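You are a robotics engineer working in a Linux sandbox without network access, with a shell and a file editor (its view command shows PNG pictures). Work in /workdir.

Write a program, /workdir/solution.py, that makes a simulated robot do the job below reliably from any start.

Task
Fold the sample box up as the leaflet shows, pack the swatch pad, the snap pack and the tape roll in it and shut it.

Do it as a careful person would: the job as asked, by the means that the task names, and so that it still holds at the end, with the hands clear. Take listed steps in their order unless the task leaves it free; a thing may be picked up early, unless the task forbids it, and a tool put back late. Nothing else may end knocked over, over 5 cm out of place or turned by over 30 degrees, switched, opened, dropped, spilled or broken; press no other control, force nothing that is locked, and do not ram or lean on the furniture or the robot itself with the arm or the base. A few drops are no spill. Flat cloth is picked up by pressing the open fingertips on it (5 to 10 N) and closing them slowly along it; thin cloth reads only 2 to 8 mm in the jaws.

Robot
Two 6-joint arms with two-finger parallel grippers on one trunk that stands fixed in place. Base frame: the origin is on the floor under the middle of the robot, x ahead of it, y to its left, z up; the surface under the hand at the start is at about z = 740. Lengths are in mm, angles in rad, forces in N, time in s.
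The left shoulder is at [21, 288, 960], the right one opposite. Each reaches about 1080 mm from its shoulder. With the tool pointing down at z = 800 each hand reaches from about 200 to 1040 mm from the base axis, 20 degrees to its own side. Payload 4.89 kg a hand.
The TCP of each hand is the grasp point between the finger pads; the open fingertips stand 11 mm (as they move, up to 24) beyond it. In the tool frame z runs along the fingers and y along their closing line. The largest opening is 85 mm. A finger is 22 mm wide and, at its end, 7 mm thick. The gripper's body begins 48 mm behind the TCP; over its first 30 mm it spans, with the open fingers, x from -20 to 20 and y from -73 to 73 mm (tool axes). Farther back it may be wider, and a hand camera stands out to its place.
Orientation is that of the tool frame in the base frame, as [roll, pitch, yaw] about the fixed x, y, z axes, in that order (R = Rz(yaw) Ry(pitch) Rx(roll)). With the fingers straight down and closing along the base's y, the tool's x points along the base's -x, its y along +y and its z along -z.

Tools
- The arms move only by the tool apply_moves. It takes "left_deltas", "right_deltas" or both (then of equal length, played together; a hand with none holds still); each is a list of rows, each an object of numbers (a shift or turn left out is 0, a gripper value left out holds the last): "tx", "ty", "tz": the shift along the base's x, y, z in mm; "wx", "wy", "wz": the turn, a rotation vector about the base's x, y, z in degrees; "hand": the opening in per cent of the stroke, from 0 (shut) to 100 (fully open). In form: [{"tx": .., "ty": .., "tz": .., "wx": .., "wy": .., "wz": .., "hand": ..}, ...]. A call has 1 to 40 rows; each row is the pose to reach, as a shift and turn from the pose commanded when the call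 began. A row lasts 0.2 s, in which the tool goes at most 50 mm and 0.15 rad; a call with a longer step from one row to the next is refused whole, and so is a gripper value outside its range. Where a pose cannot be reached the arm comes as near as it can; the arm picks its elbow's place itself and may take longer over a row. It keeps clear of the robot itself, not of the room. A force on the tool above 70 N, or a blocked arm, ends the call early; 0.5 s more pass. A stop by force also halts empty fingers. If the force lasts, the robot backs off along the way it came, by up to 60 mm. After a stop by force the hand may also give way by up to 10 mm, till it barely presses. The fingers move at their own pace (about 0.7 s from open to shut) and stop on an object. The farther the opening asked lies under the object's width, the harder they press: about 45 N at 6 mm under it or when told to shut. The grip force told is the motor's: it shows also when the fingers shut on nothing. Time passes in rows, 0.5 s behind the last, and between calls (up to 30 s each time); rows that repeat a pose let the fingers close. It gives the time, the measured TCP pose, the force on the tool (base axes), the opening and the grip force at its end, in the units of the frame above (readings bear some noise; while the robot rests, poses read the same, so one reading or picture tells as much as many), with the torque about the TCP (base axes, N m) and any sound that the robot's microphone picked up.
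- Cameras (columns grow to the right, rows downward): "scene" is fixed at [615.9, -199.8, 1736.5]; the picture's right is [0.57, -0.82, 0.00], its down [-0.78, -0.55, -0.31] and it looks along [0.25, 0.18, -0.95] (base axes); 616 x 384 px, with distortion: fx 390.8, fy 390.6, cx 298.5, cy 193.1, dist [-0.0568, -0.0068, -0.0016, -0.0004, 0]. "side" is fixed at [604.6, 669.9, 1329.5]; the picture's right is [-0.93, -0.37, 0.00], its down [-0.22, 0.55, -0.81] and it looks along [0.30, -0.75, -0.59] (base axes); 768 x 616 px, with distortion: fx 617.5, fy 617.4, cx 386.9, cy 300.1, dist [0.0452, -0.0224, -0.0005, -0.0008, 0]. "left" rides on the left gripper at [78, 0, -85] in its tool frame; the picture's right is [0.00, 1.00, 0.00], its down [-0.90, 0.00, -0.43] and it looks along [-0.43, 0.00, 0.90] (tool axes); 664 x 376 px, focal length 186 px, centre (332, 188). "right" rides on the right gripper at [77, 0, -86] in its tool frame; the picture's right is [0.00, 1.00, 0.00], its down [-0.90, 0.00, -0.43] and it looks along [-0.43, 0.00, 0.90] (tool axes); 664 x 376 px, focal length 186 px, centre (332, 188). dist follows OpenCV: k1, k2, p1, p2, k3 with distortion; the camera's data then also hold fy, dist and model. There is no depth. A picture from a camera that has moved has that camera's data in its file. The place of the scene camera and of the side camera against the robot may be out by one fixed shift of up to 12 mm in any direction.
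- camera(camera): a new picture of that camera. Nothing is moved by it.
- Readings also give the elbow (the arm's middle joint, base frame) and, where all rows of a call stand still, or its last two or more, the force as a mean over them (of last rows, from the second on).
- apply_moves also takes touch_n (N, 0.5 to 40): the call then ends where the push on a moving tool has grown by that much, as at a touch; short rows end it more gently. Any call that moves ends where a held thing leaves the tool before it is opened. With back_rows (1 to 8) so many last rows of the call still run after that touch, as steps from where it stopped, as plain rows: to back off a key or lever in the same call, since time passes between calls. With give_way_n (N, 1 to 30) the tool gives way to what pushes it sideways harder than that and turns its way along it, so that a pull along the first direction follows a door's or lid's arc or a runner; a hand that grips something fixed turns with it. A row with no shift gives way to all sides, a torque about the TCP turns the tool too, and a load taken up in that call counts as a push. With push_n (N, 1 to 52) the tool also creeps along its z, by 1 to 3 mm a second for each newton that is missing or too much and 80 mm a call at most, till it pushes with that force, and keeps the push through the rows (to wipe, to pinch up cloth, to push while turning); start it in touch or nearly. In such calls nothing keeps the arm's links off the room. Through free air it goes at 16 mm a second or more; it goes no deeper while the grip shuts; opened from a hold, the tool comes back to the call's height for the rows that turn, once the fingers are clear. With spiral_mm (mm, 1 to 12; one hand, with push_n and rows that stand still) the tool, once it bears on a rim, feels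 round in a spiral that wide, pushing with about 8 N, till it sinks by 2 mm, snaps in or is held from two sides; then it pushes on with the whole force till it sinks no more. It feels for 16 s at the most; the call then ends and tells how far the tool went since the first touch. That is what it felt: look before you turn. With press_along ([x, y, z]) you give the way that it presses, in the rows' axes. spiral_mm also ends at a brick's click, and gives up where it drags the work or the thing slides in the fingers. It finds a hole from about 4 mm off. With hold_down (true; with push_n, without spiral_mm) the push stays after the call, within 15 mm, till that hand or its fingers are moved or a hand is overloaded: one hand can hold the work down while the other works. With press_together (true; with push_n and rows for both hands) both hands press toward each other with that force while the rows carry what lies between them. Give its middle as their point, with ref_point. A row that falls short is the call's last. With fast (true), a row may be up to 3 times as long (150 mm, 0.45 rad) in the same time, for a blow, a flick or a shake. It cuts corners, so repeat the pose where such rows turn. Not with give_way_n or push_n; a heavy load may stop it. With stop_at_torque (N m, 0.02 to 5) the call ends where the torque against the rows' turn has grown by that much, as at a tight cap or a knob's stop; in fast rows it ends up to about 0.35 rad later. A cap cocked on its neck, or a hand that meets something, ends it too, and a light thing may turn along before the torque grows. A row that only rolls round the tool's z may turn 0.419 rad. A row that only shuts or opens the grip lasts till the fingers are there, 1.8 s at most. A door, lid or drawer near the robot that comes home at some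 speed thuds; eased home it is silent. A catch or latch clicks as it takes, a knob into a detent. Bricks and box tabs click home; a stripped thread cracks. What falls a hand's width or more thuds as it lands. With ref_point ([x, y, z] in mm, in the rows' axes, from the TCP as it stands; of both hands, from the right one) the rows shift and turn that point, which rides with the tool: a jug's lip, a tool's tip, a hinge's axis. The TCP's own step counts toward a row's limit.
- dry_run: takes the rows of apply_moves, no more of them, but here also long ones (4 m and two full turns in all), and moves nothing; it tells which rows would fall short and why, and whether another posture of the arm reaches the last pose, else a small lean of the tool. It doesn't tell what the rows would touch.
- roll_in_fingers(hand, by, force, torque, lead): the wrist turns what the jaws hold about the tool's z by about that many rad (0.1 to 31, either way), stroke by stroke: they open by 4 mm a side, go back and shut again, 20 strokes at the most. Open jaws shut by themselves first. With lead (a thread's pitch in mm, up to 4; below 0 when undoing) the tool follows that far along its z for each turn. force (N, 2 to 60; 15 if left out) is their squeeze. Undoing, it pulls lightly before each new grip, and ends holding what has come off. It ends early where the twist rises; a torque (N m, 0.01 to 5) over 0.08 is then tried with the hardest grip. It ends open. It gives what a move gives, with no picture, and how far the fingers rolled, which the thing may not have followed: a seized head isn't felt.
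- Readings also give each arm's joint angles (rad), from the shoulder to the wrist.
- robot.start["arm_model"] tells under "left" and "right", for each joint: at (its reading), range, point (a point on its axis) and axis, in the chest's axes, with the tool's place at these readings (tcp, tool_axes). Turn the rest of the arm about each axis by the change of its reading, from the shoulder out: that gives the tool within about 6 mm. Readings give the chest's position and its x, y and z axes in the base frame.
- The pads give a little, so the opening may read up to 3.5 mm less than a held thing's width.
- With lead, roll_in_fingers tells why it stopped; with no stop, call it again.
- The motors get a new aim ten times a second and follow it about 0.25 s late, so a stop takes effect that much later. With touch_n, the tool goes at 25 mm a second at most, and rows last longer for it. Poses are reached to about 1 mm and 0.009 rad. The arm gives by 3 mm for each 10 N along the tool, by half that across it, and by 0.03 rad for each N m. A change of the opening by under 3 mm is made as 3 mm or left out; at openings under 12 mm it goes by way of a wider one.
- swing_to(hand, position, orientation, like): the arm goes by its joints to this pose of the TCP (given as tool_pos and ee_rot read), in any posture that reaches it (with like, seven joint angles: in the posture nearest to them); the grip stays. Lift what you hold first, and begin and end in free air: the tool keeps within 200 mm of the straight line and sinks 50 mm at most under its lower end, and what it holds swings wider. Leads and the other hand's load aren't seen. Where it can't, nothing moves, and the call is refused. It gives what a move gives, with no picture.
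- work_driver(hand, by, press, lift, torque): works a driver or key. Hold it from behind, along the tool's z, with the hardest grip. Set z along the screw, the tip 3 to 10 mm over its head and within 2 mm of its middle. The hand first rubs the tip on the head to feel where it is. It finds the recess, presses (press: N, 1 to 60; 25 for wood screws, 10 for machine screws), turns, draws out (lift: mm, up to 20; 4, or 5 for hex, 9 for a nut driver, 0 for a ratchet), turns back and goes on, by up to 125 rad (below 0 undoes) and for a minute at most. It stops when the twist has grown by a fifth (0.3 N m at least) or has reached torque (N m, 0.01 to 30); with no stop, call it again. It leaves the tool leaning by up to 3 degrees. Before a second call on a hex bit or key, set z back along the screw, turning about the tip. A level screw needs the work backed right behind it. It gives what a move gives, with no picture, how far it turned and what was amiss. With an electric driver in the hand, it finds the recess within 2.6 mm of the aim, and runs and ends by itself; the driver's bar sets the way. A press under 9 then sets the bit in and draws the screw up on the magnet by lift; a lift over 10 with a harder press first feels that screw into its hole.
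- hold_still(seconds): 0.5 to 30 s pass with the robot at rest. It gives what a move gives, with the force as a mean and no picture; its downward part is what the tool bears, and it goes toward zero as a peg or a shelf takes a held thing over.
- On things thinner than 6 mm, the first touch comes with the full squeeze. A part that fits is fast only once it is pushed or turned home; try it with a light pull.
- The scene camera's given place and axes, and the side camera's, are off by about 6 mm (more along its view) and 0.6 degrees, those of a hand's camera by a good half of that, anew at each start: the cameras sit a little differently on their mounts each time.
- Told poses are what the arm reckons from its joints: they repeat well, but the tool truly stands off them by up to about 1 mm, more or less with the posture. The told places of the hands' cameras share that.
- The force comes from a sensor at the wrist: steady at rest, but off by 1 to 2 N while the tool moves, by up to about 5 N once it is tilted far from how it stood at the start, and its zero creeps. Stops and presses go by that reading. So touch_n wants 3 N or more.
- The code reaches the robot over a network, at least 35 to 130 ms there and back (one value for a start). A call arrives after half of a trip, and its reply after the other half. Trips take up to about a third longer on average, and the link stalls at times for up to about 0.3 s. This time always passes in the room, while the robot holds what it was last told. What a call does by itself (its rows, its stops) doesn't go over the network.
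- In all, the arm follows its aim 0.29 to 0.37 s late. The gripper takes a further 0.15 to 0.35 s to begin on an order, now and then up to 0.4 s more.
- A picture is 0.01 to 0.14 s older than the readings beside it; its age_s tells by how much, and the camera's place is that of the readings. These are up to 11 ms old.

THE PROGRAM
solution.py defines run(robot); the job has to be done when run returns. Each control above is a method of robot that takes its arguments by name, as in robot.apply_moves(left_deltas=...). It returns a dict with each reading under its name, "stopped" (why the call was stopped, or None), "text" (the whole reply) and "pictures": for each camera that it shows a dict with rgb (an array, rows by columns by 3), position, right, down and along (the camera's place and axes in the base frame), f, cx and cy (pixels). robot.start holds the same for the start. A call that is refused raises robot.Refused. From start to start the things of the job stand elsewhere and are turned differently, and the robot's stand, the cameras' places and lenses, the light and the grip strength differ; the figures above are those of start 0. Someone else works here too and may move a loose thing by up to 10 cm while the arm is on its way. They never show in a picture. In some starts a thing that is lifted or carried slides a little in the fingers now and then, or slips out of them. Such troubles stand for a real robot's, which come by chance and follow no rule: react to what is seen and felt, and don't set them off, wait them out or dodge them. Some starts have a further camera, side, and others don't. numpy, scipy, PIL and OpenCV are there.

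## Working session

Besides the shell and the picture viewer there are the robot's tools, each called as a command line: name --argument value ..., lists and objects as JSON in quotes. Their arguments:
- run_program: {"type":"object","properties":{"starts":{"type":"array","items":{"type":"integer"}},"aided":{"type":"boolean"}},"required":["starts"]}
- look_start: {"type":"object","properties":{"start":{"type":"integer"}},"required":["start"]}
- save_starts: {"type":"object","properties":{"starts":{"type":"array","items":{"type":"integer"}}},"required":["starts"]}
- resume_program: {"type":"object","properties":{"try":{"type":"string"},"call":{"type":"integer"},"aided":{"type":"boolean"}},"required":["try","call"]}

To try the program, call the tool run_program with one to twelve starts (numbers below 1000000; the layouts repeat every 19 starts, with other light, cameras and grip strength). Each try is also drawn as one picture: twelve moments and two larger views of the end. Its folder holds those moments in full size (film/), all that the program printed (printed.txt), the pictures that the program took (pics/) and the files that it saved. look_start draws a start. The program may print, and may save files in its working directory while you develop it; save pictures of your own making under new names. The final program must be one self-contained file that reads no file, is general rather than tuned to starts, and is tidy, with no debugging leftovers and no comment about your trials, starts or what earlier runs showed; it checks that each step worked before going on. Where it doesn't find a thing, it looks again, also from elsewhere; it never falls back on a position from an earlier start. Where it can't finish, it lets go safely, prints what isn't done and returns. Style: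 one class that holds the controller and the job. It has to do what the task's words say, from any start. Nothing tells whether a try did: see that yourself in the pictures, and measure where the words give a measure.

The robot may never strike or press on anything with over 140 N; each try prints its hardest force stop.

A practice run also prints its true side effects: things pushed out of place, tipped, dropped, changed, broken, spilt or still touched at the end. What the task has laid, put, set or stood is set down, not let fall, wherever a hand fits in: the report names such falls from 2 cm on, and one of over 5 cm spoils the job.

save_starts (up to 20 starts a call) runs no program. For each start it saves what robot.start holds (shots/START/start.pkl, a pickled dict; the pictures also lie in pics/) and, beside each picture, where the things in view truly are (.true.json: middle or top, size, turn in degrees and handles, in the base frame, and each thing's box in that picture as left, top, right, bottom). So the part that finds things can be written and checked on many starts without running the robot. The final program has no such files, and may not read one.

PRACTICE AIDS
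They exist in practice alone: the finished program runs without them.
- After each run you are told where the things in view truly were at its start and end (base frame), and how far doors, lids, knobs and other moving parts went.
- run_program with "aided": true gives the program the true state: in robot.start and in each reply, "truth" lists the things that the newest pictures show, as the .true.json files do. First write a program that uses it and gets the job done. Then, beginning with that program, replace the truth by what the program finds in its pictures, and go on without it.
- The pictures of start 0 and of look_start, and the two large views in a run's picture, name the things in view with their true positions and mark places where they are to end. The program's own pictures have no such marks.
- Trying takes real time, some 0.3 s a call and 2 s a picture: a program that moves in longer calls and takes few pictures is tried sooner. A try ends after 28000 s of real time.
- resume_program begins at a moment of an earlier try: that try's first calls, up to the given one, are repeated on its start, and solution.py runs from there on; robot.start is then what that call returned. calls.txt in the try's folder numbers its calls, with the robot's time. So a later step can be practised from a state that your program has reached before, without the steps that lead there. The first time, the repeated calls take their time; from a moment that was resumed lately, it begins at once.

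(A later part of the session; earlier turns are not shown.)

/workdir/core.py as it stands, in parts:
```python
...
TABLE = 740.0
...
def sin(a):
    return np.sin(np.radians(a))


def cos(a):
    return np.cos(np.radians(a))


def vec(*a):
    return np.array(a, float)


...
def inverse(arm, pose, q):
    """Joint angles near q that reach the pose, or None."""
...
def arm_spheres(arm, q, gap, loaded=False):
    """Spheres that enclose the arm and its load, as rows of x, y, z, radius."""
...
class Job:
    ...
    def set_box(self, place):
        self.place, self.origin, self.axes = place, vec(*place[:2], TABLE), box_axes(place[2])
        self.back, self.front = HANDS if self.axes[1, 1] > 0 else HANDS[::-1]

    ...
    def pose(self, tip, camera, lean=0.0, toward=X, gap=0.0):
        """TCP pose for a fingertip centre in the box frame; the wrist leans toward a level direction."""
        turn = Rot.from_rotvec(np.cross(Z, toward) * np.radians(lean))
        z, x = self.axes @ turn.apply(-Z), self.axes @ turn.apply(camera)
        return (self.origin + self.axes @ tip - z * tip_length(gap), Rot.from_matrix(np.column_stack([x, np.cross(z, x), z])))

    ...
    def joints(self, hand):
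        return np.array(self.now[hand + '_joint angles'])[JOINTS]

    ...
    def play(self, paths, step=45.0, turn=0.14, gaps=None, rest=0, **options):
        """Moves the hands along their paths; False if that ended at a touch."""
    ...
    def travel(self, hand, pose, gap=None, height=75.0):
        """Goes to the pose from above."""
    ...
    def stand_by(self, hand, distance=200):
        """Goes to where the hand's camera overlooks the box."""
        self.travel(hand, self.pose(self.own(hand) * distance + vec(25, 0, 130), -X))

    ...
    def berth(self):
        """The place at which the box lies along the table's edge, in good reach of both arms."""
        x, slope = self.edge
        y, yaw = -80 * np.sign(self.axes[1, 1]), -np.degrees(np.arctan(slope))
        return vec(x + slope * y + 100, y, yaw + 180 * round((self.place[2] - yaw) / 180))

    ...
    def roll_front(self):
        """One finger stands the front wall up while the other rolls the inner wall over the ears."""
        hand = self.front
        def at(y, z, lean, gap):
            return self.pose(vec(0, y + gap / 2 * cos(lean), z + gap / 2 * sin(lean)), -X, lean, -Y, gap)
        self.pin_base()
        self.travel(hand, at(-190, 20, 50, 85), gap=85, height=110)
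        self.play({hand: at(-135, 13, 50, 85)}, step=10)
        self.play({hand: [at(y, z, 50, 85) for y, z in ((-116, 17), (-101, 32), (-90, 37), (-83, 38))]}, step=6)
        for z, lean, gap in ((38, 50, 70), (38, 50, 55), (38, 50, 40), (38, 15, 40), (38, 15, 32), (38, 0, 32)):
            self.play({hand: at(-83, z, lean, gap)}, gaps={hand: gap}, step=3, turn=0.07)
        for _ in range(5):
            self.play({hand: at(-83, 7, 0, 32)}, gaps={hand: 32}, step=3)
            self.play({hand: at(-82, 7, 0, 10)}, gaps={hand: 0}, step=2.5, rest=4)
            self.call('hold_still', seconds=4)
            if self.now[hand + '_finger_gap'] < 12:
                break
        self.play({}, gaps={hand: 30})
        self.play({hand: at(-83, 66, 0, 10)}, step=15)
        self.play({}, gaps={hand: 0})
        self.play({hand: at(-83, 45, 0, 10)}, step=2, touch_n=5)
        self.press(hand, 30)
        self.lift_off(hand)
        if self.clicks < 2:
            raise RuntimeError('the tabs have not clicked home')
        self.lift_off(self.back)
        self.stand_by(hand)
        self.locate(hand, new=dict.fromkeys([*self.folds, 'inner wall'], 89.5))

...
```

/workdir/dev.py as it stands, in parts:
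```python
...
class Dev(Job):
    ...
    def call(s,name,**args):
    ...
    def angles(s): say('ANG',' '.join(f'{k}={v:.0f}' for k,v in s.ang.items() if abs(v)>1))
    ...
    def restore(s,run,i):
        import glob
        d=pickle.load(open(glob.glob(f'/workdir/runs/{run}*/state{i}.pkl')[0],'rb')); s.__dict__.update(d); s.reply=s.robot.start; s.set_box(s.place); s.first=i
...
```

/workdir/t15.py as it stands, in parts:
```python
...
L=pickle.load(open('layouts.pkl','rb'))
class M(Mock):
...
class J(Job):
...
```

```bash
cd /workdir && cat mock.py; sed -n 1,40p t17.py; grep -h -B1 -A3 'g7[01]' runs/05[2457]*/full.txt runs/060*/full.txt | sed 's/ [lr]\[[^]]*\]F\[[^]]*\]//' | grep -E '^[0-9]+ [RL]\[-?[0-9] -(5[4-9]|6[0-9]|7[0-9]) (5|6|7)[0-9]\].*g(85|7[01]|5[4-9]|6[0-9]|4[0-9])' | grep -E 'g85|/[0-9]+N' | cut -c1-110 | head -30
```

```text
import numpy as np, pickle, core
from core import *
np.set_printoptions(precision=1, suppress=True, linewidth=200)
class Mock:
    class Refused(Exception): pass
    def __init__(s,n=0):
        s.start=pickle.load(open(f'/workdir/shots/{n}/start.pkl','rb')); s.now={k:v for k,v in s.start.items() if k not in('pictures','arm_model')}
        s.arms={h:make_arm(s.start['arm_model'][h],np.array(s.start['chest position'])) for h in HANDS}; s.t=0; s.calls=0
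    def apply_moves(s,**a):
        o=dict(s.now); s.calls+=1
        for h in HANDS:
            if h+'_deltas' not in a: continue
            p0=np.array(o[h+'_tool_pos']); r0=Rot.from_euler('xyz',o[h+'_ee_rot']); q7=np.array(o[h+'_joint angles']); q=q7[JOINTS]
            for r in a[h+'_deltas']:
                p=p0+[r['tx'],r['ty'],r['tz']]; R=Rot.from_rotvec([r['wx'],r['wy'],r['wz']],degrees=True)*r0
                q=inverse(s.arms[h],(p,R),q)
                if 'hand' in r: o[h+'_finger_gap']=r['hand']*.85
            q7[JOINTS]=q; o[h+'_joint angles']=q7; o[h+'_tool_pos']=p; o[h+'_ee_rot']=R.as_euler('xyz'); n=len(a[h+'_deltas'])
        s.t+=n*.2+.6; s.now=o; return o
class View:
    def __init__(s,*a): s.__dict__.update(make_view(*a).__dict__)
    project,plan,silhouette,agreement,match,thing=project,ground_plan,silhouette,agreement,match_rim,spot_thing
import sys,time,traceback
exec(open('t15.py').read().split("rng=")[0])
rng=np.random.default_rng(int(sys.argv[1]))
class K(J):
    def slide(s,h,n,shift):
        s.log.append(shift[:2].round().astype(int).tolist()); super().slide(h,n,shift); p,a=s.things[n]; s.things[n]=(p+rng.normal(0,5,3)*(1,1,0),a+rng.normal(0,4))
t0=time.time(); N=0; S=[]
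while time.time()-t0<540:
    i=rng.integers(19) if N>3 else 7; l=L[i]; n=list(THINGS)[rng.integers(3) if N>3 else 0]
    r=M(i); r.w=THINGS[n][1]; j=K(r); j.edge=l['edge']; j.set_box(l['true']); j.set_box(j.berth()); j.folds=F; j.slid=0; j.log=[]
    p,a=l['things'][n]; d=rng.uniform(0,360); p=p+(N>3)*rng.uniform(30,100)*vec(cos(d),sin(d),0)
    if N>3 and rng.random()<.5: p=j.origin+j.axes@vec(rng.uniform(0,220),rng.uniform(-180,350),19); a=rng.uniform(0,360)
    lp=j.local(p)
    if j.depth(p)<30 or abs(lp[0])<125 and -125<lp[1]<200: continue
    j.things={n:(p,a)}; core.spot_thing=lambda v,n,near=None: j.things[n]; N+=1
    try:
        j.stand_by(j.front); j.stand_by(j.back,400); j.pack(n); S.append(j.slid)
    except RuntimeError as e:
        print(i,n,p[:2].round(),lp[:2].round(),round(a),j.log,e,[(x.name) for x in traceback.extract_tb(e.__traceback__)[2:]],flush=True)
print(N,np.bincount(S))
289 R[1 -57 70]F[-2 -4 -4]g85 box(0,-2,0.1) IW=1 WT=55 FW=89 Rfe=96 Lfe=95
375 R[0 -57 70]F[3 -5 -3]g85 IW=1 WT=55 FW=87 Lfe=92 Rfe=93
424 L[0 -57 70]F[-1 -2 -3]g85 IW=1 WT=56 FW=88 Lfe=93 Rfe=93
228 R[1 -57 70]F[0 -8 -2]g85 IW=3 WT=55 FW=88 Rfe=94 Lfe=95 Ls=80
209 R[0 -57 70]F[-2 -3 -4]g85 box(0,-2,0.0) IW=3 WT=55 FW=88 Lfe=94 Rfe=95
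201 R[0 -56 69]F[-1 -1 -4]g85 IW=1 WT=55 FW=88 Lfe=94 Rfe=94
200 R[0 -56 70]F[0 -3 -3]g85 IW=1 WT=56 FW=88 Lfe=94 Rfe=94
209 R[1 -56 70]F[0 -4 -3]g85 IW=3 WT=53 FW=88 Lfe=94 Rfe=94 Rs=81
230 R[0 -57 70]F[0 -6 -2]g85 IW=3 WT=55 FW=88 Rfe=94 Lfe=94
241 R[0 -56 70]F[-1 -5 1]g85 IW=3 WT=54 FW=88 Lfe=93 Rfe=93 Rs=81
240 R[0 -57 70]F[-1 -3 -2]g85 IW=3 WT=56 FW=87 Lfe=93 Rfe=93
212 R[0 -57 70]F[0 1 -4]g85 IW=3 WT=54 FW=87 Rfe=94 Lfe=92 Rs=80
200 R[0 -56 70]F[0 -4 -2]g85 IW=1 WT=54 FW=88 Lfe=94 Rfe=94
232 L[1 -57 70]F[1 -6 -4]g85 IW=3 WT=54 FW=87 Lfe=93 Rfe=93
192 R[0 -56 70]F[0 -3 -2]g85 IW=3 WT=54 FW=87 Lfe=93 Rfe=95 Ls=81 Rs=80
208 R[0 -57 71]F[-2 -3 -2]g85 IW=3 WT=56 FW=88 Lfe=94 Rfe=94
238 R[0 -56 70]F[-2 -4 -3]g85 WT=53 FW=88 Rfe=94 Lfe=94
275 R[0 -56 70]F[-3 -2 -2]g85 WT=53 FW=88 Lfe=94 Rfe=94
257 R[0 -57 69]F[0 -4 -2]g85 WT=55 FW=88 Lfe=94 Rfe=94
244 R[-1 -57 70]F[1 -3 -2]g85 WT=52 FW=87 Lfe=93 Rfe=92 Ls=80
241 R[0 -57 70]F[3 -4 -6]g85 WT=55 FW=87 Lfe=93 Rfe=93
```

```bash
cd /workdir && python - <<'E'
s=open('core.py').read()
old="""        self.play({hand: [at(y, z, 50, 85) for y, z in ((-116, 17), (-101, 32), (-90, 37), (-83, 38))]}, step=6)
        for z, lean, gap in ((38, 50, 70), (38, 50, 55), (38, 50, 40), (38, 15, 40), (38, 15, 32), (38, 0, 32)):
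            self.play({hand: at(-83, z, lean, gap)}, gaps={hand: gap}, step=3, turn=0.07)
"""
new="""        self.play({hand: [at(y, z, 50, 85) for y, z in ((-116, 17), (-101, 32), (-90, 37), (-83, 38))]}, step=6)
        for lean, gap in ((63, 85), (63, 70), (63, 55), (50, 40), (15, 40), (15, 32), (0, 32)):
            self.play({hand: at(-83, 38, lean, gap)}, gaps={hand: gap}, step=3, turn=0.07)
"""
assert old in s
open('core.py','w').write(s.replace(old,new))
E
sed -n 1,30p t15.py
cat > t18.py <<'E'
import sys
exec(open('t15.py').read().split("rng=")[0])
for i in range(19):
    l=L[i]; r=M(i); r.w=9; j=J(r); j.edge=l['edge']; j.set_box(l['true']); j.set_box(j.berth())
    j.folds={('side',1):82,('side',-1):82,('ear',1,-1):86,('ear',-1,-1):86,'wall top':54,'front wall':34}
    j.stand_by(j.front); j.stand_by(j.back,400); h=j.front
    def at(y, z, lean, gap): return j.pose(vec(0, y + gap / 2 * cos(lean), z + gap / 2 * sin(lean)), -X, lean, -Y, gap)
    j.travel(h, at(-190, 20, 50, 85), gap=85, height=110); q=j.joints(h); out=[]
    for lean in (50,63,70):
        q=inverse(j.arms[h],at(-83,38,lean,85),q); b=arm_spheres(j.arms[h],q,85)
        out.append(f'{np.degrees(q).round()} lim{np.degrees(np.abs(j.arms[h].range-q[:,None]).min()):.0f} low{(b[20:,2]-b[20:,3]).min()-TABLE:.0f}')
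    print(i,h,out[1],out[2][-14:])
E
python t18.py
```

```text
from mock import *
import copy
L=pickle.load(open('layouts.pkl','rb'))
class M(Mock):
    def hold_still(s,**a): return s.now
    def apply_moves(s,**a):
        o=super().apply_moves(**a); o['stopped']=None
        for h in HANDS:
            if h+'_deltas' in a and s.w and abs(o[h+'_finger_gap']-(s.w-6))<.1: o[h+'_finger_gap']=s.w
        return o
class J(Job):
    def report(s,*a): pass
    def view(s,c):
        return None
    def locate(s,*a,**k): pass
    def slide(s,*a): s.slid+=1; super().slide(*a)
F={('side',1):90,('side',-1):90,'front wall':90,'wall top':90,'inner wall':90,'back wall':37,'flap':56,('wing',1):90,('wing',-1):90,**{('ear',a,b):90 for a in(1,-1) for b in (1,-1)}}
rng=np.random.default_rng(1)
for i,l in enumerate(L):
  for n in THINGS:
    for k in range(1):
        r=M(i); r.w=THINGS[n][1]; j=J(r); j.edge=l['edge']; j.set_box(l['true']); j.set_box(j.berth()); j.folds=F; j.slid=0
        p,a=l['things'][n]; d=rng.uniform(0,360); p=p+(k>0)*100*vec(cos(d),sin(d),0)
        lp=j.local(p)
        if j.depth(p)<30 or abs(lp[0])<125 and -125<lp[1]<200: continue
        j.things={n:(p,a)}; core.spot_thing=lambda v,n,near=None: j.things[n]
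        try:
            j.stand_by(j.front); j.stand_by(j.back,400); j.pack(n)
            if j.slid>2: print(i,n,k,p[:2],'slid',j.slid)
        except RuntimeError as e:
0 right [ -7.  44.  99. 127.  28. -17.] lim65 low79 .] lim66 low70
1 right [ -8.  41. 102. 125.  29. -21.] lim62 low79 .] lim63 low70
2 right [ -7.  44.  95. 116.  30. -27.] lim68 low79 .] lim66 low70
3 right [ -7.  45.  96. 128.  28. -15.] lim67 low79 .] lim65 low70
4 right [ -8.  37. 112. 131.  29. -21.] lim52 low79 .] lim53 low70
5 right [ -9.  38. 113. 139.  28. -14.] lim51 low79 .] lim51 low70
6 right [ -8.  40. 103. 118.  30. -29.] lim61 low79 .] lim63 low70
7 right [ -9.  38. 115. 144.  27. -10.] lim49 low79 .] lim49 low70
8 right [ -7.  47.  90. 118.  29. -21.] lim65 low79 .] lim63 low70
9 left [ -7.  42.  99. 119.  29. -25.] lim65 low79 .] lim66 low70
10 right [ -8.  39. 112. 143.  27. -10.] lim52 low79 .] lim53 low70
11 right [ -7.  43.  96. 113.  30. -29.] lim68 low79 .] lim67 low70
12 left [ -7.  44.  95. 113.  30. -29.] lim68 low79 .] lim67 low70
13 right [ -8.  40. 104. 124.  29. -23.] lim60 low79 .] lim61 low70
14 right [ -7.  43.  97. 115.  30. -28.] lim67 low79 .] lim67 low70
15 right [ -7.  42.  99. 119.  29. -25.] lim65 low79 .] lim66 low70
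16 right [ -7.  43.  97. 115.  30. -28.] lim67 low79 .] lim67 low70
17 right [ -7.  45.  95. 120.  29. -21.] lim67 low79 .] lim65 low70
18 right [ -8.  39. 108. 129.  29. -20.] lim56 low79 .] lim57 low70
```

resume_program --try "070_start19001" --call 236 --aided true

```text
start 19001: the program ran to its end; ended at 562 s after 30 calls; force stops 0; side effects: none; picture: runs/073_start19001/film.png
truly, at the start (base frame, mm): sample box middle [782.0, -64.0, 741.0], turned 14.0 degrees; swatch pad middle [881.0, 343.0, 749.0], turned 95.0 degrees; sample box inside top [781.0, -62.0, 743.0], turned 14.0 degrees; snap pack middle [677.0, -364.0, 749.0], turned -51.0 degrees; tape roll middle [927.0, -413.0, 750.0], turned -93.0 degrees; sample box left front ear middle [700.0, -196.0, 741.0], turned to -0.0 degrees (shut 90.0, open 0.0); sample box left lid wing middle [631.0, 117.0, 741.0], turned to 0.0 degrees (shut 90.0, open 0.0); sample box left back ear middle [647.0, 12.0, 741.0], turned to 0.0 degrees (shut 90.0, open 0.0); sample box inner wall middle [822.0, -224.0, 741.0], turned to -0.0 degrees (shut 90.0, open 0.0); sample box left side middle [673.0, -92.0, 741.0], turned to 0.0 degrees (shut 90.0, open 0.0); sample box lid flap middle [706.0, 233.0, 741.0], turned to 0.0 degrees (shut 90.0, open 0.0); sample box lid middle [730.0, 139.0, 741.0], turned to 0.0 degrees (shut 90.0, open 0.0); sample box wall top middle [815.0, -196.0, 741.0], turned to -0.0 degrees (shut 90.0, open 0.0); sample box front wall middle [808.0, -168.0, 741.0], turned to -0.0 degrees (shut 90.0, open 0.0); sample box back wall middle [755.0, 40.0, 741.0], turned to -0.0 degrees (shut 90.0, open 0.0); sample box right lid wing middle [828.0, 167.0,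 741.0], turned to 0.0 degrees (shut 90.0, open 0.0)
truly, at the end (base frame, mm): sample box middle [672.0, -76.0, 742.0], turned 3.0 degrees; swatch pad middle [881.0, 343.0, 749.0], turned 95.0 degrees; sample box inside top [672.0, -74.0, 743.0], turned 3.0 degrees; snap pack middle [677.0, -364.0, 749.0], turned -51.0 degrees; tape roll middle [927.0, -413.0, 750.0], turned -93.0 degrees; sample box back wall middle [668.0, 31.0, 742.0], turned to 0.0 degrees (shut 90.0, open 0.0); sample box left back ear middle [581.0, 27.0, 767.0], turned to -0.6 degrees (shut 90.0, open 0.0); sample box right back ear middle [755.0, 34.0, 767.0], turned to -0.6 degrees (shut 90.0, open 0.0); sample box left side middle [586.0, -80.0, 767.0], turned to 89.3 degrees (shut 90.0, open 0.0); sample box right side middle [759.0, -72.0, 767.0], turned to 89.3 degrees (shut 90.0, open 0.0); sample box wall top middle [676.0, -154.0, 793.0], turned to 90.5 degrees (shut 90.0, open 0.0); sample box inner wall middle [676.0, -151.0, 767.0], turned to 88.7 degrees (shut 90.0, open 0.0); sample box front wall middle [676.0, -158.0, 767.0], turned to 89.4 degrees (shut 90.0, open 0.0); sample box left front ear middle [618.0, -157.0, 767.0], turned to 89.6 degrees (shut 90.0, open 0.0); sample box right front ear middle [733.0, -152.0, 767.0], turned to 89.6 degrees (shut 90.0, open 0.0); sample box lid middle [663.0, 133.0, 742.0], turned to -0.0 degrees (shut 90.0, open 0.0)
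truly, parts that move: sample box left front ear turns from 90 (shut) to 0 (open) degrees: -0 at the start, -0 to 99 on the way, 89.6 at the end; sample box left lid wing turns from 90 (shut) to 0 (open) degrees: 0 at the start, 0 to 0 on the way, 0 at the end; sample box left back ear turns from 90 (shut) to 0 (open) degrees: 0 at the start, -0.6 to 0 on the way, -0.6 at the end; sample box inner wall turns from 90 (shut) to 0 (open) degrees: -0 at the start, -0 to 107.6 on the way, 88.7 at the end; sample box left side turns from 90 (shut) to 0 (open) degrees: 0 at the start, 0 to 90.3 on the way, 89.3 at the end; sample box lid flap turns from 90 (shut) to 0 (open) degrees: 0 at the start, 0 to 0 on the way, 0 at the end; sample box lid turns from 90 (shut) to 0 (open) degrees: 0 at the start, -0.1 to 0 on the way, -0 at the end; sample box wall top turns from 90 (shut) to 0 (open) degrees: -0 at the start, -0 to 98.1 on the way, 90.5 at the end
The box is folded, packed and shut.
```

```bash
cd /workdir && ./L 1; ./FL 4 22 073
```

```text
=== 073_start19001
ANG Rs=82 Ls=82 IW=1 WT=57 Rfe=84 Lfe=85 FW=34
#6@237 ~90 end 266 561.6
ANG Rs=89 Ls=89 IW=89 WT=90 Rfe=90 Lfe=90 FW=89
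240 R[0 -108 46]F[0 1 0]g85 WT=80 IW=4 FW=51
241 R[0 -57 70]F[0 -1 -3]g85 box(1,-2,0.1) IW=1 WT=55 FW=88 Lfe=94 Rfe=94
242 R[0 -64 76]F[-2 1 -2]g85 box(1,-2,0.1)
243 R[0 -67 71]F[-1 1 0]g70 box(1,-2,0.1) WT=53 FW=90 Lfe=97 Rfe=97
244 R[0 -71 62]F[-1 1 -2]g56 box(1,-2,0.1)
245 R[0 -70 54]F[1 1 2]g40 IW=4 Lfe=99 Rfe=99
246 R[0 -64 47]F[-1 -3 9]g42/5N WT=58 IW=39 Rs=84 Ls=84
247 R[0 -68 46]F[-3 -1 9]g33 IW=46 Lfe=97 Rfe=97
248 R[0 -68 39]F[1 -4 4]g33 WT=84 IW=37 Lfe=94 Rfe=94 Rs=89 Ls=89
249 R[1 -68 24]F[-1 0 3]g33/3N WT=96 IW=43 Rs=90 Ls=90 STOP stopped in row 7 (right hand): the held thing left the tool; the commanded pose is now the measured one
250 R[1 -68 16]F[-1 0 0]g33 box(1,-2,0.1) IW=48 Lfe=91 Rfe=91 STOP stopped in row 4 (right hand): the held thing left the tool; the commanded pose is now the measured one
251 R[1 -68 11]F[-2 1 2]g33 box(1,-2,0.1) IW=51 WT=98 STOP stopped in row 2 (right hand): the held thing left the tool; the commanded pose is now the measured one
252 R[1 -68 10]F[0 -3 7]g33/3N box(1,-2,0.1)
253 R[1 -80 10]F[1 -5 5]g9/27N box(1,-2,0.1) IW=108 WT=73 Rs=88 Ls=88
254 hold r[1 -80 10]F[1 -5 5]g9/27N box(1,-2,0.1)
255 R[1 -80 11]F[0 0 0]g30 box(1,-2,0.1) IW=102 WT=77
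256 R[0 -78 67]F[0 0 0]g30 box(1,-2,0.1)
257 R[0 -78 66]F[0 0 -1] box(1,-2,0.1)
258 R[0 -78 55]F[-1 0 2] box(1,-2,0.1) WT=80 IW=99 STOP touch [heard: click, click]
```

```bash
cd /workdir && cat > solution.py <<'E'
import sys; sys.path.insert(0,'/workdir')
from dev import *
def run(robot):
    d=Dev(robot); d.restore('071',6); d.quiet=True; d.allow=0; d.upto=7
    d.set_box(d.place+(0,2.5,0))
    d.call('hold_still',seconds=0.5); d.angles(); d.run()
E
```

```text
(no output)
```

resume_program --try "070_start19001" --call 236 --aided true

```text
start 19001: the program ran to its end; ended at 560 s after 27 calls; force stops 0; side effects: none; picture: runs/074_start19001/film.png
truly, at the start (base frame, mm): sample box middle [782.0, -64.0, 741.0], turned 14.0 degrees; swatch pad middle [881.0, 343.0, 749.0], turned 95.0 degrees; sample box inside top [781.0, -62.0, 743.0], turned 14.0 degrees; snap pack middle [677.0, -364.0, 749.0], turned -51.0 degrees; tape roll middle [927.0, -413.0, 750.0], turned -93.0 degrees; sample box left front ear middle [700.0, -196.0, 741.0], turned to -0.0 degrees (shut 90.0, open 0.0); sample box left lid wing middle [631.0, 117.0, 741.0], turned to 0.0 degrees (shut 90.0, open 0.0); sample box left back ear middle [647.0, 12.0, 741.0], turned to 0.0 degrees (shut 90.0, open 0.0); sample box inner wall middle [822.0, -224.0, 741.0], turned to -0.0 degrees (shut 90.0, open 0.0); sample box left side middle [673.0, -92.0, 741.0], turned to 0.0 degrees (shut 90.0, open 0.0); sample box lid flap middle [706.0, 233.0, 741.0], turned to 0.0 degrees (shut 90.0, open 0.0); sample box lid middle [730.0, 139.0, 741.0], turned to 0.0 degrees (shut 90.0, open 0.0); sample box wall top middle [815.0, -196.0, 741.0], turned to -0.0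 degrees (shut 90.0, open 0.0); sample box front wall middle [808.0, -168.0, 741.0], turned to -0.0 degrees (shut 90.0, open 0.0); sample box back wall middle [755.0, 40.0, 741.0], turned to -0.0 degrees (shut 90.0, open 0.0); sample box right lid wing middle [828.0, 167.0, 741.0], turned to 0.0 degrees (shut 90.0, open 0.0)
truly, at the end (base frame, mm): sample box middle [672.0, -76.0, 742.0], turned 2.0 degrees; swatch pad middle [881.0, 343.0, 749.0], turned 95.0 degrees; sample box inside top [672.0, -74.0, 743.0], turned 2.0 degrees; snap pack middle [677.0, -364.0, 749.0], turned -51.0 degrees; tape roll middle [927.0, -413.0, 750.0], turned -93.0 degrees; sample box back wall middle [667.0, 31.0, 742.0], turned to 0.0 degrees (shut 90.0, open 0.0); sample box left back ear middle [581.0, 27.0, 767.0], turned to -0.6 degrees (shut 90.0, open 0.0); sample box right back ear middle [754.0, 35.0, 767.0], turned to -0.6 degrees (shut 90.0, open 0.0); sample box left side middle [585.0, -80.0, 767.0], turned to 89.4 degrees (shut 90.0, open 0.0); sample box right side middle [759.0, -72.0, 767.0], turned to 89.4 degrees (shut 90.0, open 0.0); sample box wall top middle [675.0, -154.0, 792.0], turned to 91.9 degrees (shut 90.0, open 0.0); sample box inner wall middle [675.0, -150.0, 767.0], turned to 87.3 degrees (shut 90.0, open 0.0); sample box front wall middle [675.0, -158.0, 767.0], turned to 89.4 degrees (shut 90.0, open 0.0); sample box left front ear middle [618.0, -157.0, 767.0], turned to 89.6 degrees (shut 90.0, open 0.0); sample box right front ear middle [733.0, -152.0, 767.0], turned to 89.6 degrees (shut 90.0, open 0.0); sample box lid middle [663.0, 133.0, 742.0], turned to -0.0 degrees (shut 90.0, open 0.0)
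truly, parts that move: sample box left front ear turns from 90 (shut) to 0 (open) degrees: -0 at the start, -0 to 105.6 on the way, 89.6 at the end; sample box left lid wing turns from 90 (shut) to 0 (open) degrees: 0 at the start, 0 to 0 on the way, 0 at the end; sample box left back ear turns from 90 (shut) to 0 (open) degrees: 0 at the start, -0.6 to 0 on the way, -0.6 at the end; sample box inner wall turns from 90 (shut) to 0 (open) degrees: -0 at the start, -0 to 109.1 on the way, 87.3 at the end; sample box left side turns from 90 (shut) to 0 (open) degrees: 0 at the start, 0 to 89.4 on the way, 89.4 at the end; sample box lid flap turns from 90 (shut) to 0 (open) degrees: 0 at the start, 0 to 0 on the way, 0 at the end; sample box lid turns from 90 (shut) to 0 (open) degrees: 0 at the start, 0 to 0 on the way, -0 at the end; sample box wall top turns from 90 (shut) to 0 (open) degrees: -0 at the start, -0 to 91.9 on the way, 91.9 at the end
The box is folded, packed and shut.
```

```bash
cd /workdir && ./L 1 | tail -2; ./FL 5 22 074 | sed 's/ STOP stopped.*//'; sed -i 's/(0,2.5,0)/(0,-5.5,0)/' solution.py
```

```text
#6@237 IW87,WT92~90 end 263 559.6
ANG Rs=89 Ls=89 IW=87 WT=92 Rfe=90 Lfe=90 FW=89
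241 R[0 -57 69]F[-1 -3 -4]g86 box(1,-4,0.1) IW=1 WT=53 FW=92 Lfe=100 Rfe=100
242 R[0 -65 76]F[-3 -1 -4]g86 box(1,-4,0.1)
243 R[0 -68 70]F[-2 -1 -2]g71 box(1,-4,0.3) Lfe=101 Rfe=102
244 R[1 -72 61]F[-1 -1 -4]g56/3N box(1,-4,0.3)
245 R[0 -71 53]F[-1 -2 0]g40 box(1,-4,0.1) WT=56 Lfe=104 Rfe=104
246 R[1 -65 49]F[-4 -8 13]g43/13N box(1,-4,0.1) IW=35 Lfe=106 Rs=84 Ls=84
247 R[1 -69 50]F[-6 -7 18]g33/8N box(1,-4,0.2) WT=53 IW=42
248 R[1 -69 47]F[-6 -11 21]g36/14N box(1,-4,0.3) WT=34 IW=77 Lfe=100 Rfe=100
249 R[2 -70 13]F[0 -11 11]g33/7N box(1,-4,0.3) IW=67 WT=82 Rfe=92 Lfe=92 Rs=89 Ls=89
250 R[2 -79 11]F[1 -8 10]g15/26N box(1,-4,0.3) IW=100 FW=90 WT=72 Rfe=90 Lfe=90
251 hold r[1 -81 10]F[1 -12 7]g9/40N box(1,-3,-0.0) IW=109
252 R[1 -82 11]F[1 0 0]g30 box(1,-3,-0.0) IW=103 WT=76
253 R[1 -77 67]F[0 0 0]g30 box(1,-3,-0.0)
254 R[0 -78 66]F[0 0 0] box(1,-3,-0.0)
255 R[0 -78 55]F[1 0 2] box(1,-3,-0.0) WT=81 IW=98 STOP touch [heard: click, click]
256 R[0 -77 53]F[-7 0 26] box(1,-3,-0.0) WT=91 IW=88
257 R[0 -77 110]F[1 0 -1] box(1,-3,-0.0)
258 L[-3 39 61]F[0 1 -1] box(-1,-4,0.0)
```

resume_program --try "070_start19001" --call 236 --aided true

```text
start 19001: the program ran to its end; ended at 557 s after 27 calls; force stops 0; side effects: none; picture: runs/075_start19001/film.png
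truly, at the start (base frame, mm): sample box middle [782.0, -64.0, 741.0], turned 14.0 degrees; swatch pad middle [881.0, 343.0, 749.0], turned 95.0 degrees; sample box inside top [781.0, -62.0, 743.0], turned 14.0 degrees; snap pack middle [677.0, -364.0, 749.0], turned -51.0 degrees; tape roll middle [927.0, -413.0, 750.0], turned -93.0 degrees; sample box left front ear middle [700.0, -196.0, 741.0], turned to -0.0 degrees (shut 90.0, open 0.0); sample box left lid wing middle [631.0, 117.0, 741.0], turned to 0.0 degrees (shut 90.0, open 0.0); sample box left back ear middle [647.0, 12.0, 741.0], turned to 0.0 degrees (shut 90.0, open 0.0); sample box inner wall middle [822.0, -224.0, 741.0], turned to -0.0 degrees (shut 90.0, open 0.0); sample box left side middle [673.0, -92.0, 741.0], turned to 0.0 degrees (shut 90.0, open 0.0); sample box lid flap middle [706.0, 233.0, 741.0], turned to 0.0 degrees (shut 90.0, open 0.0); sample box lid middle [730.0, 139.0, 741.0], turned to 0.0 degrees (shut 90.0, open 0.0); sample box wall top middle [815.0, -196.0, 741.0], turned to -0.0 degrees (shut 90.0, open 0.0); sample box front wall middle [808.0, -168.0, 741.0], turned to -0.0 degrees (shut 90.0, open 0.0); sample box back wall middle [755.0, 40.0, 741.0], turned to -0.0 degrees (shut 90.0, open 0.0); sample box right lid wing middle [828.0, 167.0, 741.0], turned to 0.0 degrees (shut 90.0, open 0.0)
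truly, at the end (base frame, mm): sample box middle [672.0, -76.0, 742.0], turned 3.0 degrees; swatch pad middle [881.0, 343.0, 749.0], turned 95.0 degrees; sample box inside top [672.0, -75.0, 743.0], turned 3.0 degrees; snap pack middle [677.0, -364.0, 749.0], turned -51.0 degrees; tape roll middle [927.0, -413.0, 750.0], turned -93.0 degrees; sample box back wall middle [668.0, 31.0, 741.0], turned to -0.0 degrees (shut 90.0, open 0.0); sample box left back ear middle [580.0, 26.0, 767.0], turned to -0.6 degrees (shut 90.0, open 0.0); sample box right back ear middle [755.0, 34.0, 767.0], turned to -0.6 degrees (shut 90.0, open 0.0); sample box left side middle [585.0, -80.0, 767.0], turned to 88.9 degrees (shut 90.0, open 0.0); sample box right side middle [759.0, -73.0, 767.0], turned to 88.9 degrees (shut 90.0, open 0.0); sample box wall top middle [676.0, -155.0, 793.0], turned to 82.6 degrees (shut 90.0, open 0.0); sample box inner wall middle [676.0, -151.0, 768.0], turned to 96.5 degrees (shut 90.0, open 0.0); sample box front wall middle [676.0, -158.0, 767.0], turned to 89.5 degrees (shut 90.0, open 0.0); sample box left front ear middle [618.0, -157.0, 768.0], turned to 89.6 degrees (shut 90.0, open 0.0); sample box right front ear middle [733.0, -152.0, 768.0], turned to 89.6 degrees (shut 90.0, open 0.0); sample box lid middle [663.0, 133.0, 741.0], turned to -0.0 degrees (shut 90.0, open 0.0)
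truly, parts that move: sample box left front ear turns from 90 (shut) to 0 (open) degrees: -0 at the start, -0 to 97.6 on the way, 89.6 at the end; sample box left lid wing turns from 90 (shut) to 0 (open) degrees: 0 at the start, 0 to 0 on the way, 0 at the end; sample box left back ear turns from 90 (shut) to 0 (open) degrees: 0 at the start, -0.6 to 0 on the way, -0.6 at the end; sample box inner wall turns from 90 (shut) to 0 (open) degrees: -0 at the start, -0 to 108 on the way, 96.5 at the end; sample box left side turns from 90 (shut) to 0 (open) degrees: 0 at the start, 0 to 90.3 on the way, 88.9 at the end; sample box lid flap turns from 90 (shut) to 0 (open) degrees: 0 at the start, 0 to 0 on the way, 0 at the end; sample box lid turns from 90 (shut) to 0 (open) degrees: 0 at the start, 0 to 0 on the way, -0 at the end; sample box wall top turns from 90 (shut) to 0 (open) degrees: -0 at the start, -0 to 97.9 on the way, 82.6 at the end
The box is folded, packed and shut.
```

```bash
cd /workdir && ./L 1 | tail -2; ./FL 5 22 075 | sed 's/ STOP stopped.*//'; grep -h -A1 'hold.*g9/' runs/0[56]*/full.txt | grep -o 'WT=[0-9]*' | sort | uniq -c | tr '\n' ' '
```

```text
#6@237 IW96,WT83~90 end 263 557.2
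ANG Rs=89 Ls=89 IW=96 WT=83 Rfe=90 Lfe=90 FW=90
241 R[1 -57 71]F[-2 -1 2]g85 box(1,4,0.1) IW=1 WT=57 FW=80 Lfe=88 Rfe=88
242 R[0 -65 76]F[-1 1 -1]g85 box(1,4,0.1)
243 R[0 -67 69]F[0 1 0]g70 box(1,4,0.1) WT=54
244 R[0 -71 62]F[0 2 -3]g56 box(1,4,0.1)
245 R[0 -70 55]F[-3 2 4]g40 box(1,4,0.1) IW=7 FW=84
246 R[0 -64 45]F[-1 -1 6]g40 box(1,4,0.1) WT=87 IW=9 FW=91 Lfe=98 Rfe=98 Rs=89 Ls=89
247 R[0 -66 44]F[0 5 4]g33 box(1,4,0.1) WT=96 FW=87 Lfe=89 Rfe=89
248 R[1 -66 41]F[-1 0 7]g33 box(1,4,0.1) WT=98 IW=20
249 R[0 -66 9]F[0 2 4]g32 box(1,4,0.1) IW=57 FW=89
250 R[0 -75 8]F[1 6 4]g9/40N box(2,4,0.2) IW=108 WT=72
251 hold r[0 -75 8]F[-1 5 1]g9/40N box(2,4,0.2)
252 R[0 -75 9]F[0 1 0]g30 box(2,3,0.3) IW=102 WT=77
253 R[1 -78 67]F[0 0 -1]g30 box(2,3,0.3)
254 R[0 -78 66]F[0 0 0] box(2,3,0.3)
255 R[0 -78 55]F[0 0 0] box(2,3,0.3) WT=81 IW=98 STOP touch [heard: click, click]
256 R[0 -77 54]F[-6 -1 29] box(2,3,0.3)
257 R[0 -78 110]F[0 1 0] box(2,3,0.3) WT=83 IW=96
258 L[-3 47 61]F[0 1 -1] box(0,4,0.0)
      2 WT=72       1 WT=73       6 WT=74       1 WT=75       2 WT=76      15 WT=77       3 WT=78 
```

```bash
cd /workdir && sed -i 's/(-90, 37), (-83, 38))/(-90, 37), (-84, 38))/; s/at(-83, 38, lean, gap)/at(-84, 38, lean, gap)/' core.py && diff core_v6.py core.py; cp core.py core_v7.py; cp core.py solution.py
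python -c "
print([(s,s%19) for s in [1901,2802,3703,4604,5505,6406,7307,8208,9109,11010,12911,13812]])"
```

```text
860,862c860,862
<         self.play({hand: [at(y, z, 50, 85) for y, z in ((-116, 17), (-101, 32), (-90, 37), (-83, 38))]}, step=6)
<         for z, lean, gap in ((38, 50, 70), (38, 50, 55), (38, 50, 40), (38, 15, 40), (38, 15, 32), (38, 0, 32)):
<             self.play({hand: at(-83, z, lean, gap)}, gaps={hand: gap}, step=3, turn=0.07)
---
>         self.play({hand: [at(y, z, 50, 85) for y, z in ((-116, 17), (-101, 32), (-90, 37), (-84, 38))]}, step=6)
>         for lean, gap in ((63, 85), (63, 70), (63, 55), (50, 40), (15, 40), (15, 32), (0, 32)):
>             self.play({hand: at(-84, 38, lean, gap)}, gaps={hand: gap}, step=3, turn=0.07)
[(1901, 1), (2802, 9), (3703, 17), (4604, 6), (5505, 14), (6406, 3), (7307, 11), (8208, 0), (9109, 8), (11010, 9), (12911, 10), (13812, 18)]
```

run_program --starts '[1900,1901,1902,1903,1904,1905,1906,1907,1908,1909]'

```text
start 1900: the program ran to its end; ended at 1132 s after 530 calls; force stops 0; side effects: none; picture: runs/076_start1900/film.png
truly, at the start (base frame, mm): sample box middle [781.0, -58.0, 741.0], turned 18.0 degrees; swatch pad middle [1035.0, 188.0, 749.0], turned -120.0 degrees; sample box inside top [780.0, -56.0, 743.0], turned 18.0 degrees; snap pack middle [742.0, -346.0, 749.0], turned -94.0 degrees; tape roll middle [896.0, -335.0, 750.0], turned -147.0 degrees; sample box left lid wing middle [619.0, 113.0, 741.0], turned to 0.0 degrees (shut 90.0, open 0.0); sample box lid flap middle [686.0, 234.0, 741.0], turned to 0.0 degrees (shut 90.0, open 0.0); sample box lid middle [716.0, 142.0, 741.0], turned to 0.0 degrees (shut 90.0, open 0.0); sample box left back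 ear middle [641.0, 10.0, 741.0], turned to 0.0 degrees (shut 90.0, open 0.0); sample box back wall middle [748.0, 44.0, 741.0], turned to -0.0 degrees (shut 90.0, open 0.0); sample box right lid wing middle [812.0, 176.0, 741.0], turned to 0.0 degrees (shut 90.0, open 0.0); sample box left front ear middle [707.0, -194.0, 741.0], turned to -0.0 degrees (shut 90.0, open 0.0); sample box left side middle [674.0, -92.0, 741.0], turned to 0.0 degrees (shut 90.0, open 0.0); sample box right back ear middle [854.0, 78.0, 741.0], turned to 0.0 degrees (shut 90.0, open 0.0)
truly, at the end (base frame, mm): sample box middle [702.0, -77.0, 741.0], turned -1.0 degrees; swatch pad middle [668.0, -89.0, 752.0], turned -93.0 degrees; sample box inside top [702.0, -75.0, 743.0], turned -1.0 degrees; snap pack middle [733.0, -104.0, 752.0], turned -91.0 degrees; tape roll middle [733.0, -40.0, 753.0], turned -57.0 degrees; sample box wall top middle [701.0, -156.0, 793.0], turned to 90.3 degrees (shut 90.0, open 0.0); sample box front wall middle [701.0, -159.0, 767.0], turned to 89.4 degrees (shut 90.0, open 0.0); sample box right front ear middle [758.0, -156.0, 767.0], turned to 89.6 degrees (shut 90.0, open 0.0); sample box inner wall middle [701.0, -152.0, 767.0], turned to 88.9 degrees (shut 90.0, open 0.0); sample box lid flap middle [701.0, -147.0, 772.0], turned to 87.2 degrees (shut 90.0, open 0.0); sample box left front ear middle [643.0, -155.0, 767.0], turned to 89.6 degrees (shut 90.0, open 0.0); sample box lid middle [702.0, -70.0, 793.0], turned to 92.5 degrees (shut 90.0, open 0.0); sample box right lid wing middle [784.0, -74.0, 773.0], turned to 90.2 degrees (shut 90.0, open 0.0); sample box right side middle [789.0, -78.0, 767.0], turned to 89.3 degrees (shut 90.0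, open 0.0); sample box left lid wing middle [620.0, -72.0, 773.0], turned to 89.8 degrees (shut 90.0, open 0.0); sample box left side middle [615.0, -76.0, 767.0], turned to 89.3 degrees (shut 90.0, open 0.0)
truly, parts that move: sample box left lid wing turns from 90 (shut) to 0 (open) degrees: 0 at the start, 0 to 154.2 on the way, 89.8 at the end; sample box lid flap turns from 90 (shut) to 0 (open) degrees: 0 at the start, 0 to 105.9 on the way, 87.2 at the end; sample box lid turns from 90 (shut) to 0 (open) degrees: 0 at the start, -0.9 to 92.5 on the way, 92.5 at the end; sample box left back ear turns from 90 (shut) to 0 (open) degrees: 0 at the start, -6.2 to 161.4 on the way, 89.4 at the end; sample box back wall turns from 90 (shut) to 0 (open) degrees: -0 at the start, -0.1 to 90.7 on the way, 87.5 at the end; sample box right lid wing turns from 90 (shut) to 0 (open) degrees: 0 at the start, 0 to 152.2 on the way, 90.2 at the end; sample box left front ear turns from 90 (shut) to 0 (open) degrees: -0 at the start, -6.3 to 142.6 on the way, 89.6 at the end; sample box left side turns from 90 (shut) to 0 (open) degrees: 0 at the start, 0 to 137.6 on the way, 89.3 at the end
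The box is folded, packed and shut.

start 1901: the program ran to its end; ended at 1272 s after 606 calls; force stops 0; side effects: none; picture: runs/076_start1901/film.png
truly, at the start (base frame, mm): sample box middle [782.0, -64.0, 741.0], turned 14.0 degrees; swatch pad middle [881.0, 343.0, 749.0], turned 95.0 degrees; sample box inside top [781.0, -62.0, 743.0], turned 14.0 degrees; snap pack middle [677.0, -364.0, 749.0], turned -51.0 degrees; tape roll middle [927.0, -413.0, 750.0], turned -93.0 degrees; sample box left lid wing middle [631.0, 117.0, 741.0], turned to 0.0 degrees (shut 90.0, open 0.0); sample box left back ear middle [647.0, 12.0, 741.0], turned to 0.0 degrees (shut 90.0, open 0.0); sample box lid middle [730.0, 139.0, 741.0], turned to 0.0 degrees (shut 90.0, open 0.0); sample box lid flap middle [706.0, 233.0, 741.0], turned to 0.0 degrees (shut 90.0, open 0.0); sample box back wall middle [755.0, 40.0, 741.0], turned to -0.0 degrees (shut 90.0, open 0.0); sample box left front ear middle [700.0, -196.0, 741.0], turned to -0.0 degrees (shut 90.0, open 0.0); sample box left side middle [673.0, -92.0, 741.0], turned to 0.0 degrees (shut 90.0, open 0.0); sample box inner wall middle [822.0, -224.0, 741.0], turned to -0.0 degrees (shut 90.0, open 0.0); sample box wall top middle [815.0, -196.0, 741.0], turned to -0.0 degrees (shut 90.0, open 0.0); sample box front wall middle [808.0, -168.0, 741.0], turned to -0.0 degrees (shut 90.0, open 0.0); sample box right lid wing middle [828.0, 167.0, 741.0], turned to 0.0 degrees (shut 90.0, open 0.0)
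truly, at the end (base frame, mm): sample box middle [670.0, -74.0, 741.0], turned 0.0 degrees; swatch pad middle [638.0, -87.0, 752.0], turned 91.0 degrees; sample box inside top [670.0, -72.0, 743.0], turned 0.0 degrees; snap pack middle [702.0, -100.0, 752.0], turned -90.0 degrees; tape roll middle [700.0, -35.0, 753.0], turned 13.0 degrees; sample box wall top middle [670.0, -153.0, 793.0], turned to 90.4 degrees (shut 90.0, open 0.0); sample box front wall middle [670.0, -156.0, 767.0], turned to 89.4 degrees (shut 90.0, open 0.0); sample box right front ear middle [728.0, -153.0, 767.0], turned to 89.6 degrees (shut 90.0, open 0.0); sample box inner wall middle [670.0, -149.0, 767.0], turned to 88.8 degrees (shut 90.0, open 0.0); sample box lid flap middle [670.0, -144.0, 771.0], turned to 87.2 degrees (shut 90.0, open 0.0); sample box left front ear middle [613.0, -153.0, 767.0], turned to 89.6 degrees (shut 90.0, open 0.0); sample box lid middle [670.0, -67.0, 792.0], turned to 92.5 degrees (shut 90.0, open 0.0); sample box right lid wing middle [751.0, -70.0, 773.0], turned to 91.5 degrees (shut 90.0, open 0.0); sample box right side middle [757.0, -74.0, 767.0], turned to 89.3 degrees (shut 90.0, open 0.0); sample box left lid wing middle [588.0, -70.0, 773.0], turned to 89.4 degrees (shut 90.0, open 0.0); sample box left side middle [583.0, -74.0, 767.0], turned to 89.3 degrees (shut 90.0, open 0.0)
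truly, parts that move: sample box left lid wing turns from 90 (shut) to 0 (open) degrees: 0 at the start, 0 to 154.6 on the way, 89.4 at the end; sample box left back ear turns from 90 (shut) to 0 (open) degrees: 0 at the start, -6.1 to 158.8 on the way, 89.4 at the end; sample box lid turns from 90 (shut) to 0 (open) degrees: 0 at the start, -1.2 to 92.5 on the way, 92.5 at the end; sample box lid flap turns from 90 (shut) to 0 (open) degrees: 0 at the start, 0 to 105 on the way, 87.2 at the end; sample box back wall turns from 90 (shut) to 0 (open) degrees: -0 at the start, -0.2 to 90.7 on the way, 87.5 at the end; sample box left front ear turns from 90 (shut) to 0 (open) degrees: -0 at the start, -6.1 to 144 on the way, 89.6 at the end; sample box left side turns from 90 (shut) to 0 (open) degrees: 0 at the start, 0 to 137.6 on the way, 89.3 at the end; sample box inner wall turns from 90 (shut) to 0 (open) degrees: -0 at the start, -0 to 108.3 on the way, 88.8 at the end
Could not pack the tape roll: it slipped out of the hand.
Could not pack the tape roll: it slipped out of the hand.
The box is folded, packed and shut.

start 1902: the program ran to its end; ended at 1078 s after 509 calls; force stops 0; side effects: none; picture: runs/076_start1902/film.png
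truly, at the start (base frame, mm): sample box middle [736.0, -119.0, 741.0], turned 5.0 degrees; swatch pad middle [898.0, 325.0, 749.0], turned -35.0 degrees; sample box inside top [736.0, -117.0, 743.0], turned 5.0 degrees; snap pack middle [958.0, -214.0, 749.0], turned 11.0 degrees; tape roll middle [991.0, -292.0, 750.0], turned 12.0 degrees; sample box lid flap middle [712.0, 187.0, 741.0], turned to 0.0 degrees (shut 90.0, open 0.0); sample box inner wall middle [749.0, -283.0, 741.0], turned to -0.0 degrees (shut 90.0, open 0.0); sample box lid middle [719.0, 90.0, 741.0], turned to 0.0 degrees (shut 90.0, open 0.0); sample box left lid wing middle [618.0, 85.0, 741.0], turned to 0.0 degrees (shut 90.0, open 0.0); sample box wall top middle [747.0, -254.0, 741.0], turned to -0.0 degrees (shut 90.0, open 0.0); sample box left front ear middle [633.0, -235.0, 741.0], turned to -0.0 degrees (shut 90.0, open 0.0); sample box front wall middle [744.0, -226.0, 741.0], turned to -0.0 degrees (shut 90.0, open 0.0); sample box right lid wing middle [821.0, 101.0, 741.0], turned to 0.0 degrees (shut 90.0, open 0.0); sample box back wall middle [727.0, -12.0, 741.0], turned to -0.0 degrees (shut 90.0, open 0.0); sample box right front ear middle [856.0, -217.0, 741.0], turned to -0.0 degrees (shut 90.0, open 0.0); sample box left back ear middle [616.0, -21.0, 741.0], turned to 0.0 degrees (shut 90.0, open 0.0)
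truly, at the end (base frame, mm): sample box middle [686.0, -84.0, 741.0], turned 6.0 degrees; swatch pad middle [654.0, -99.0, 752.0], turned -85.0 degrees; sample box inside top [686.0, -83.0, 743.0], turned 6.0 degrees; snap pack middle [720.0, -107.0, 752.0], turned 96.0 degrees; tape roll middle [712.0, -41.0, 753.0], turned -72.0 degrees; sample box wall top middle [694.0, -163.0, 793.0], turned to 89.9 degrees (shut 90.0, open 0.0); sample box front wall middle [694.0, -166.0, 767.0], turned to 89.4 degrees (shut 90.0, open 0.0); sample box right front ear middle [751.0, -156.0, 767.0], turned to 89.6 degrees (shut 90.0, open 0.0); sample box inner wall middle [694.0, -159.0, 767.0], turned to 89.3 degrees (shut 90.0, open 0.0); sample box lid flap middle [693.0, -154.0, 772.0], turned to 87.2 degrees (shut 90.0, open 0.0); sample box left front ear middle [637.0, -169.0, 767.0], turned to 89.6 degrees (shut 90.0, open 0.0); sample box lid middle [685.0, -77.0, 793.0], turned to 92.4 degrees (shut 90.0, open 0.0); sample box right lid wing middle [767.0, -72.0, 773.0], turned to 91.2 degrees (shut 90.0, open 0.0); sample box right side middle [772.0, -75.0, 767.0], turned to 89.2 degrees (shut 90.0, open 0.0); sample box left lid wing middle [604.0, -89.0, 773.0], turned to 89.3 degrees (shut 90.0, open 0.0); sample box left side middle [599.0, -94.0, 767.0], turned to 89.2 degrees (shut 90.0, open 0.0)
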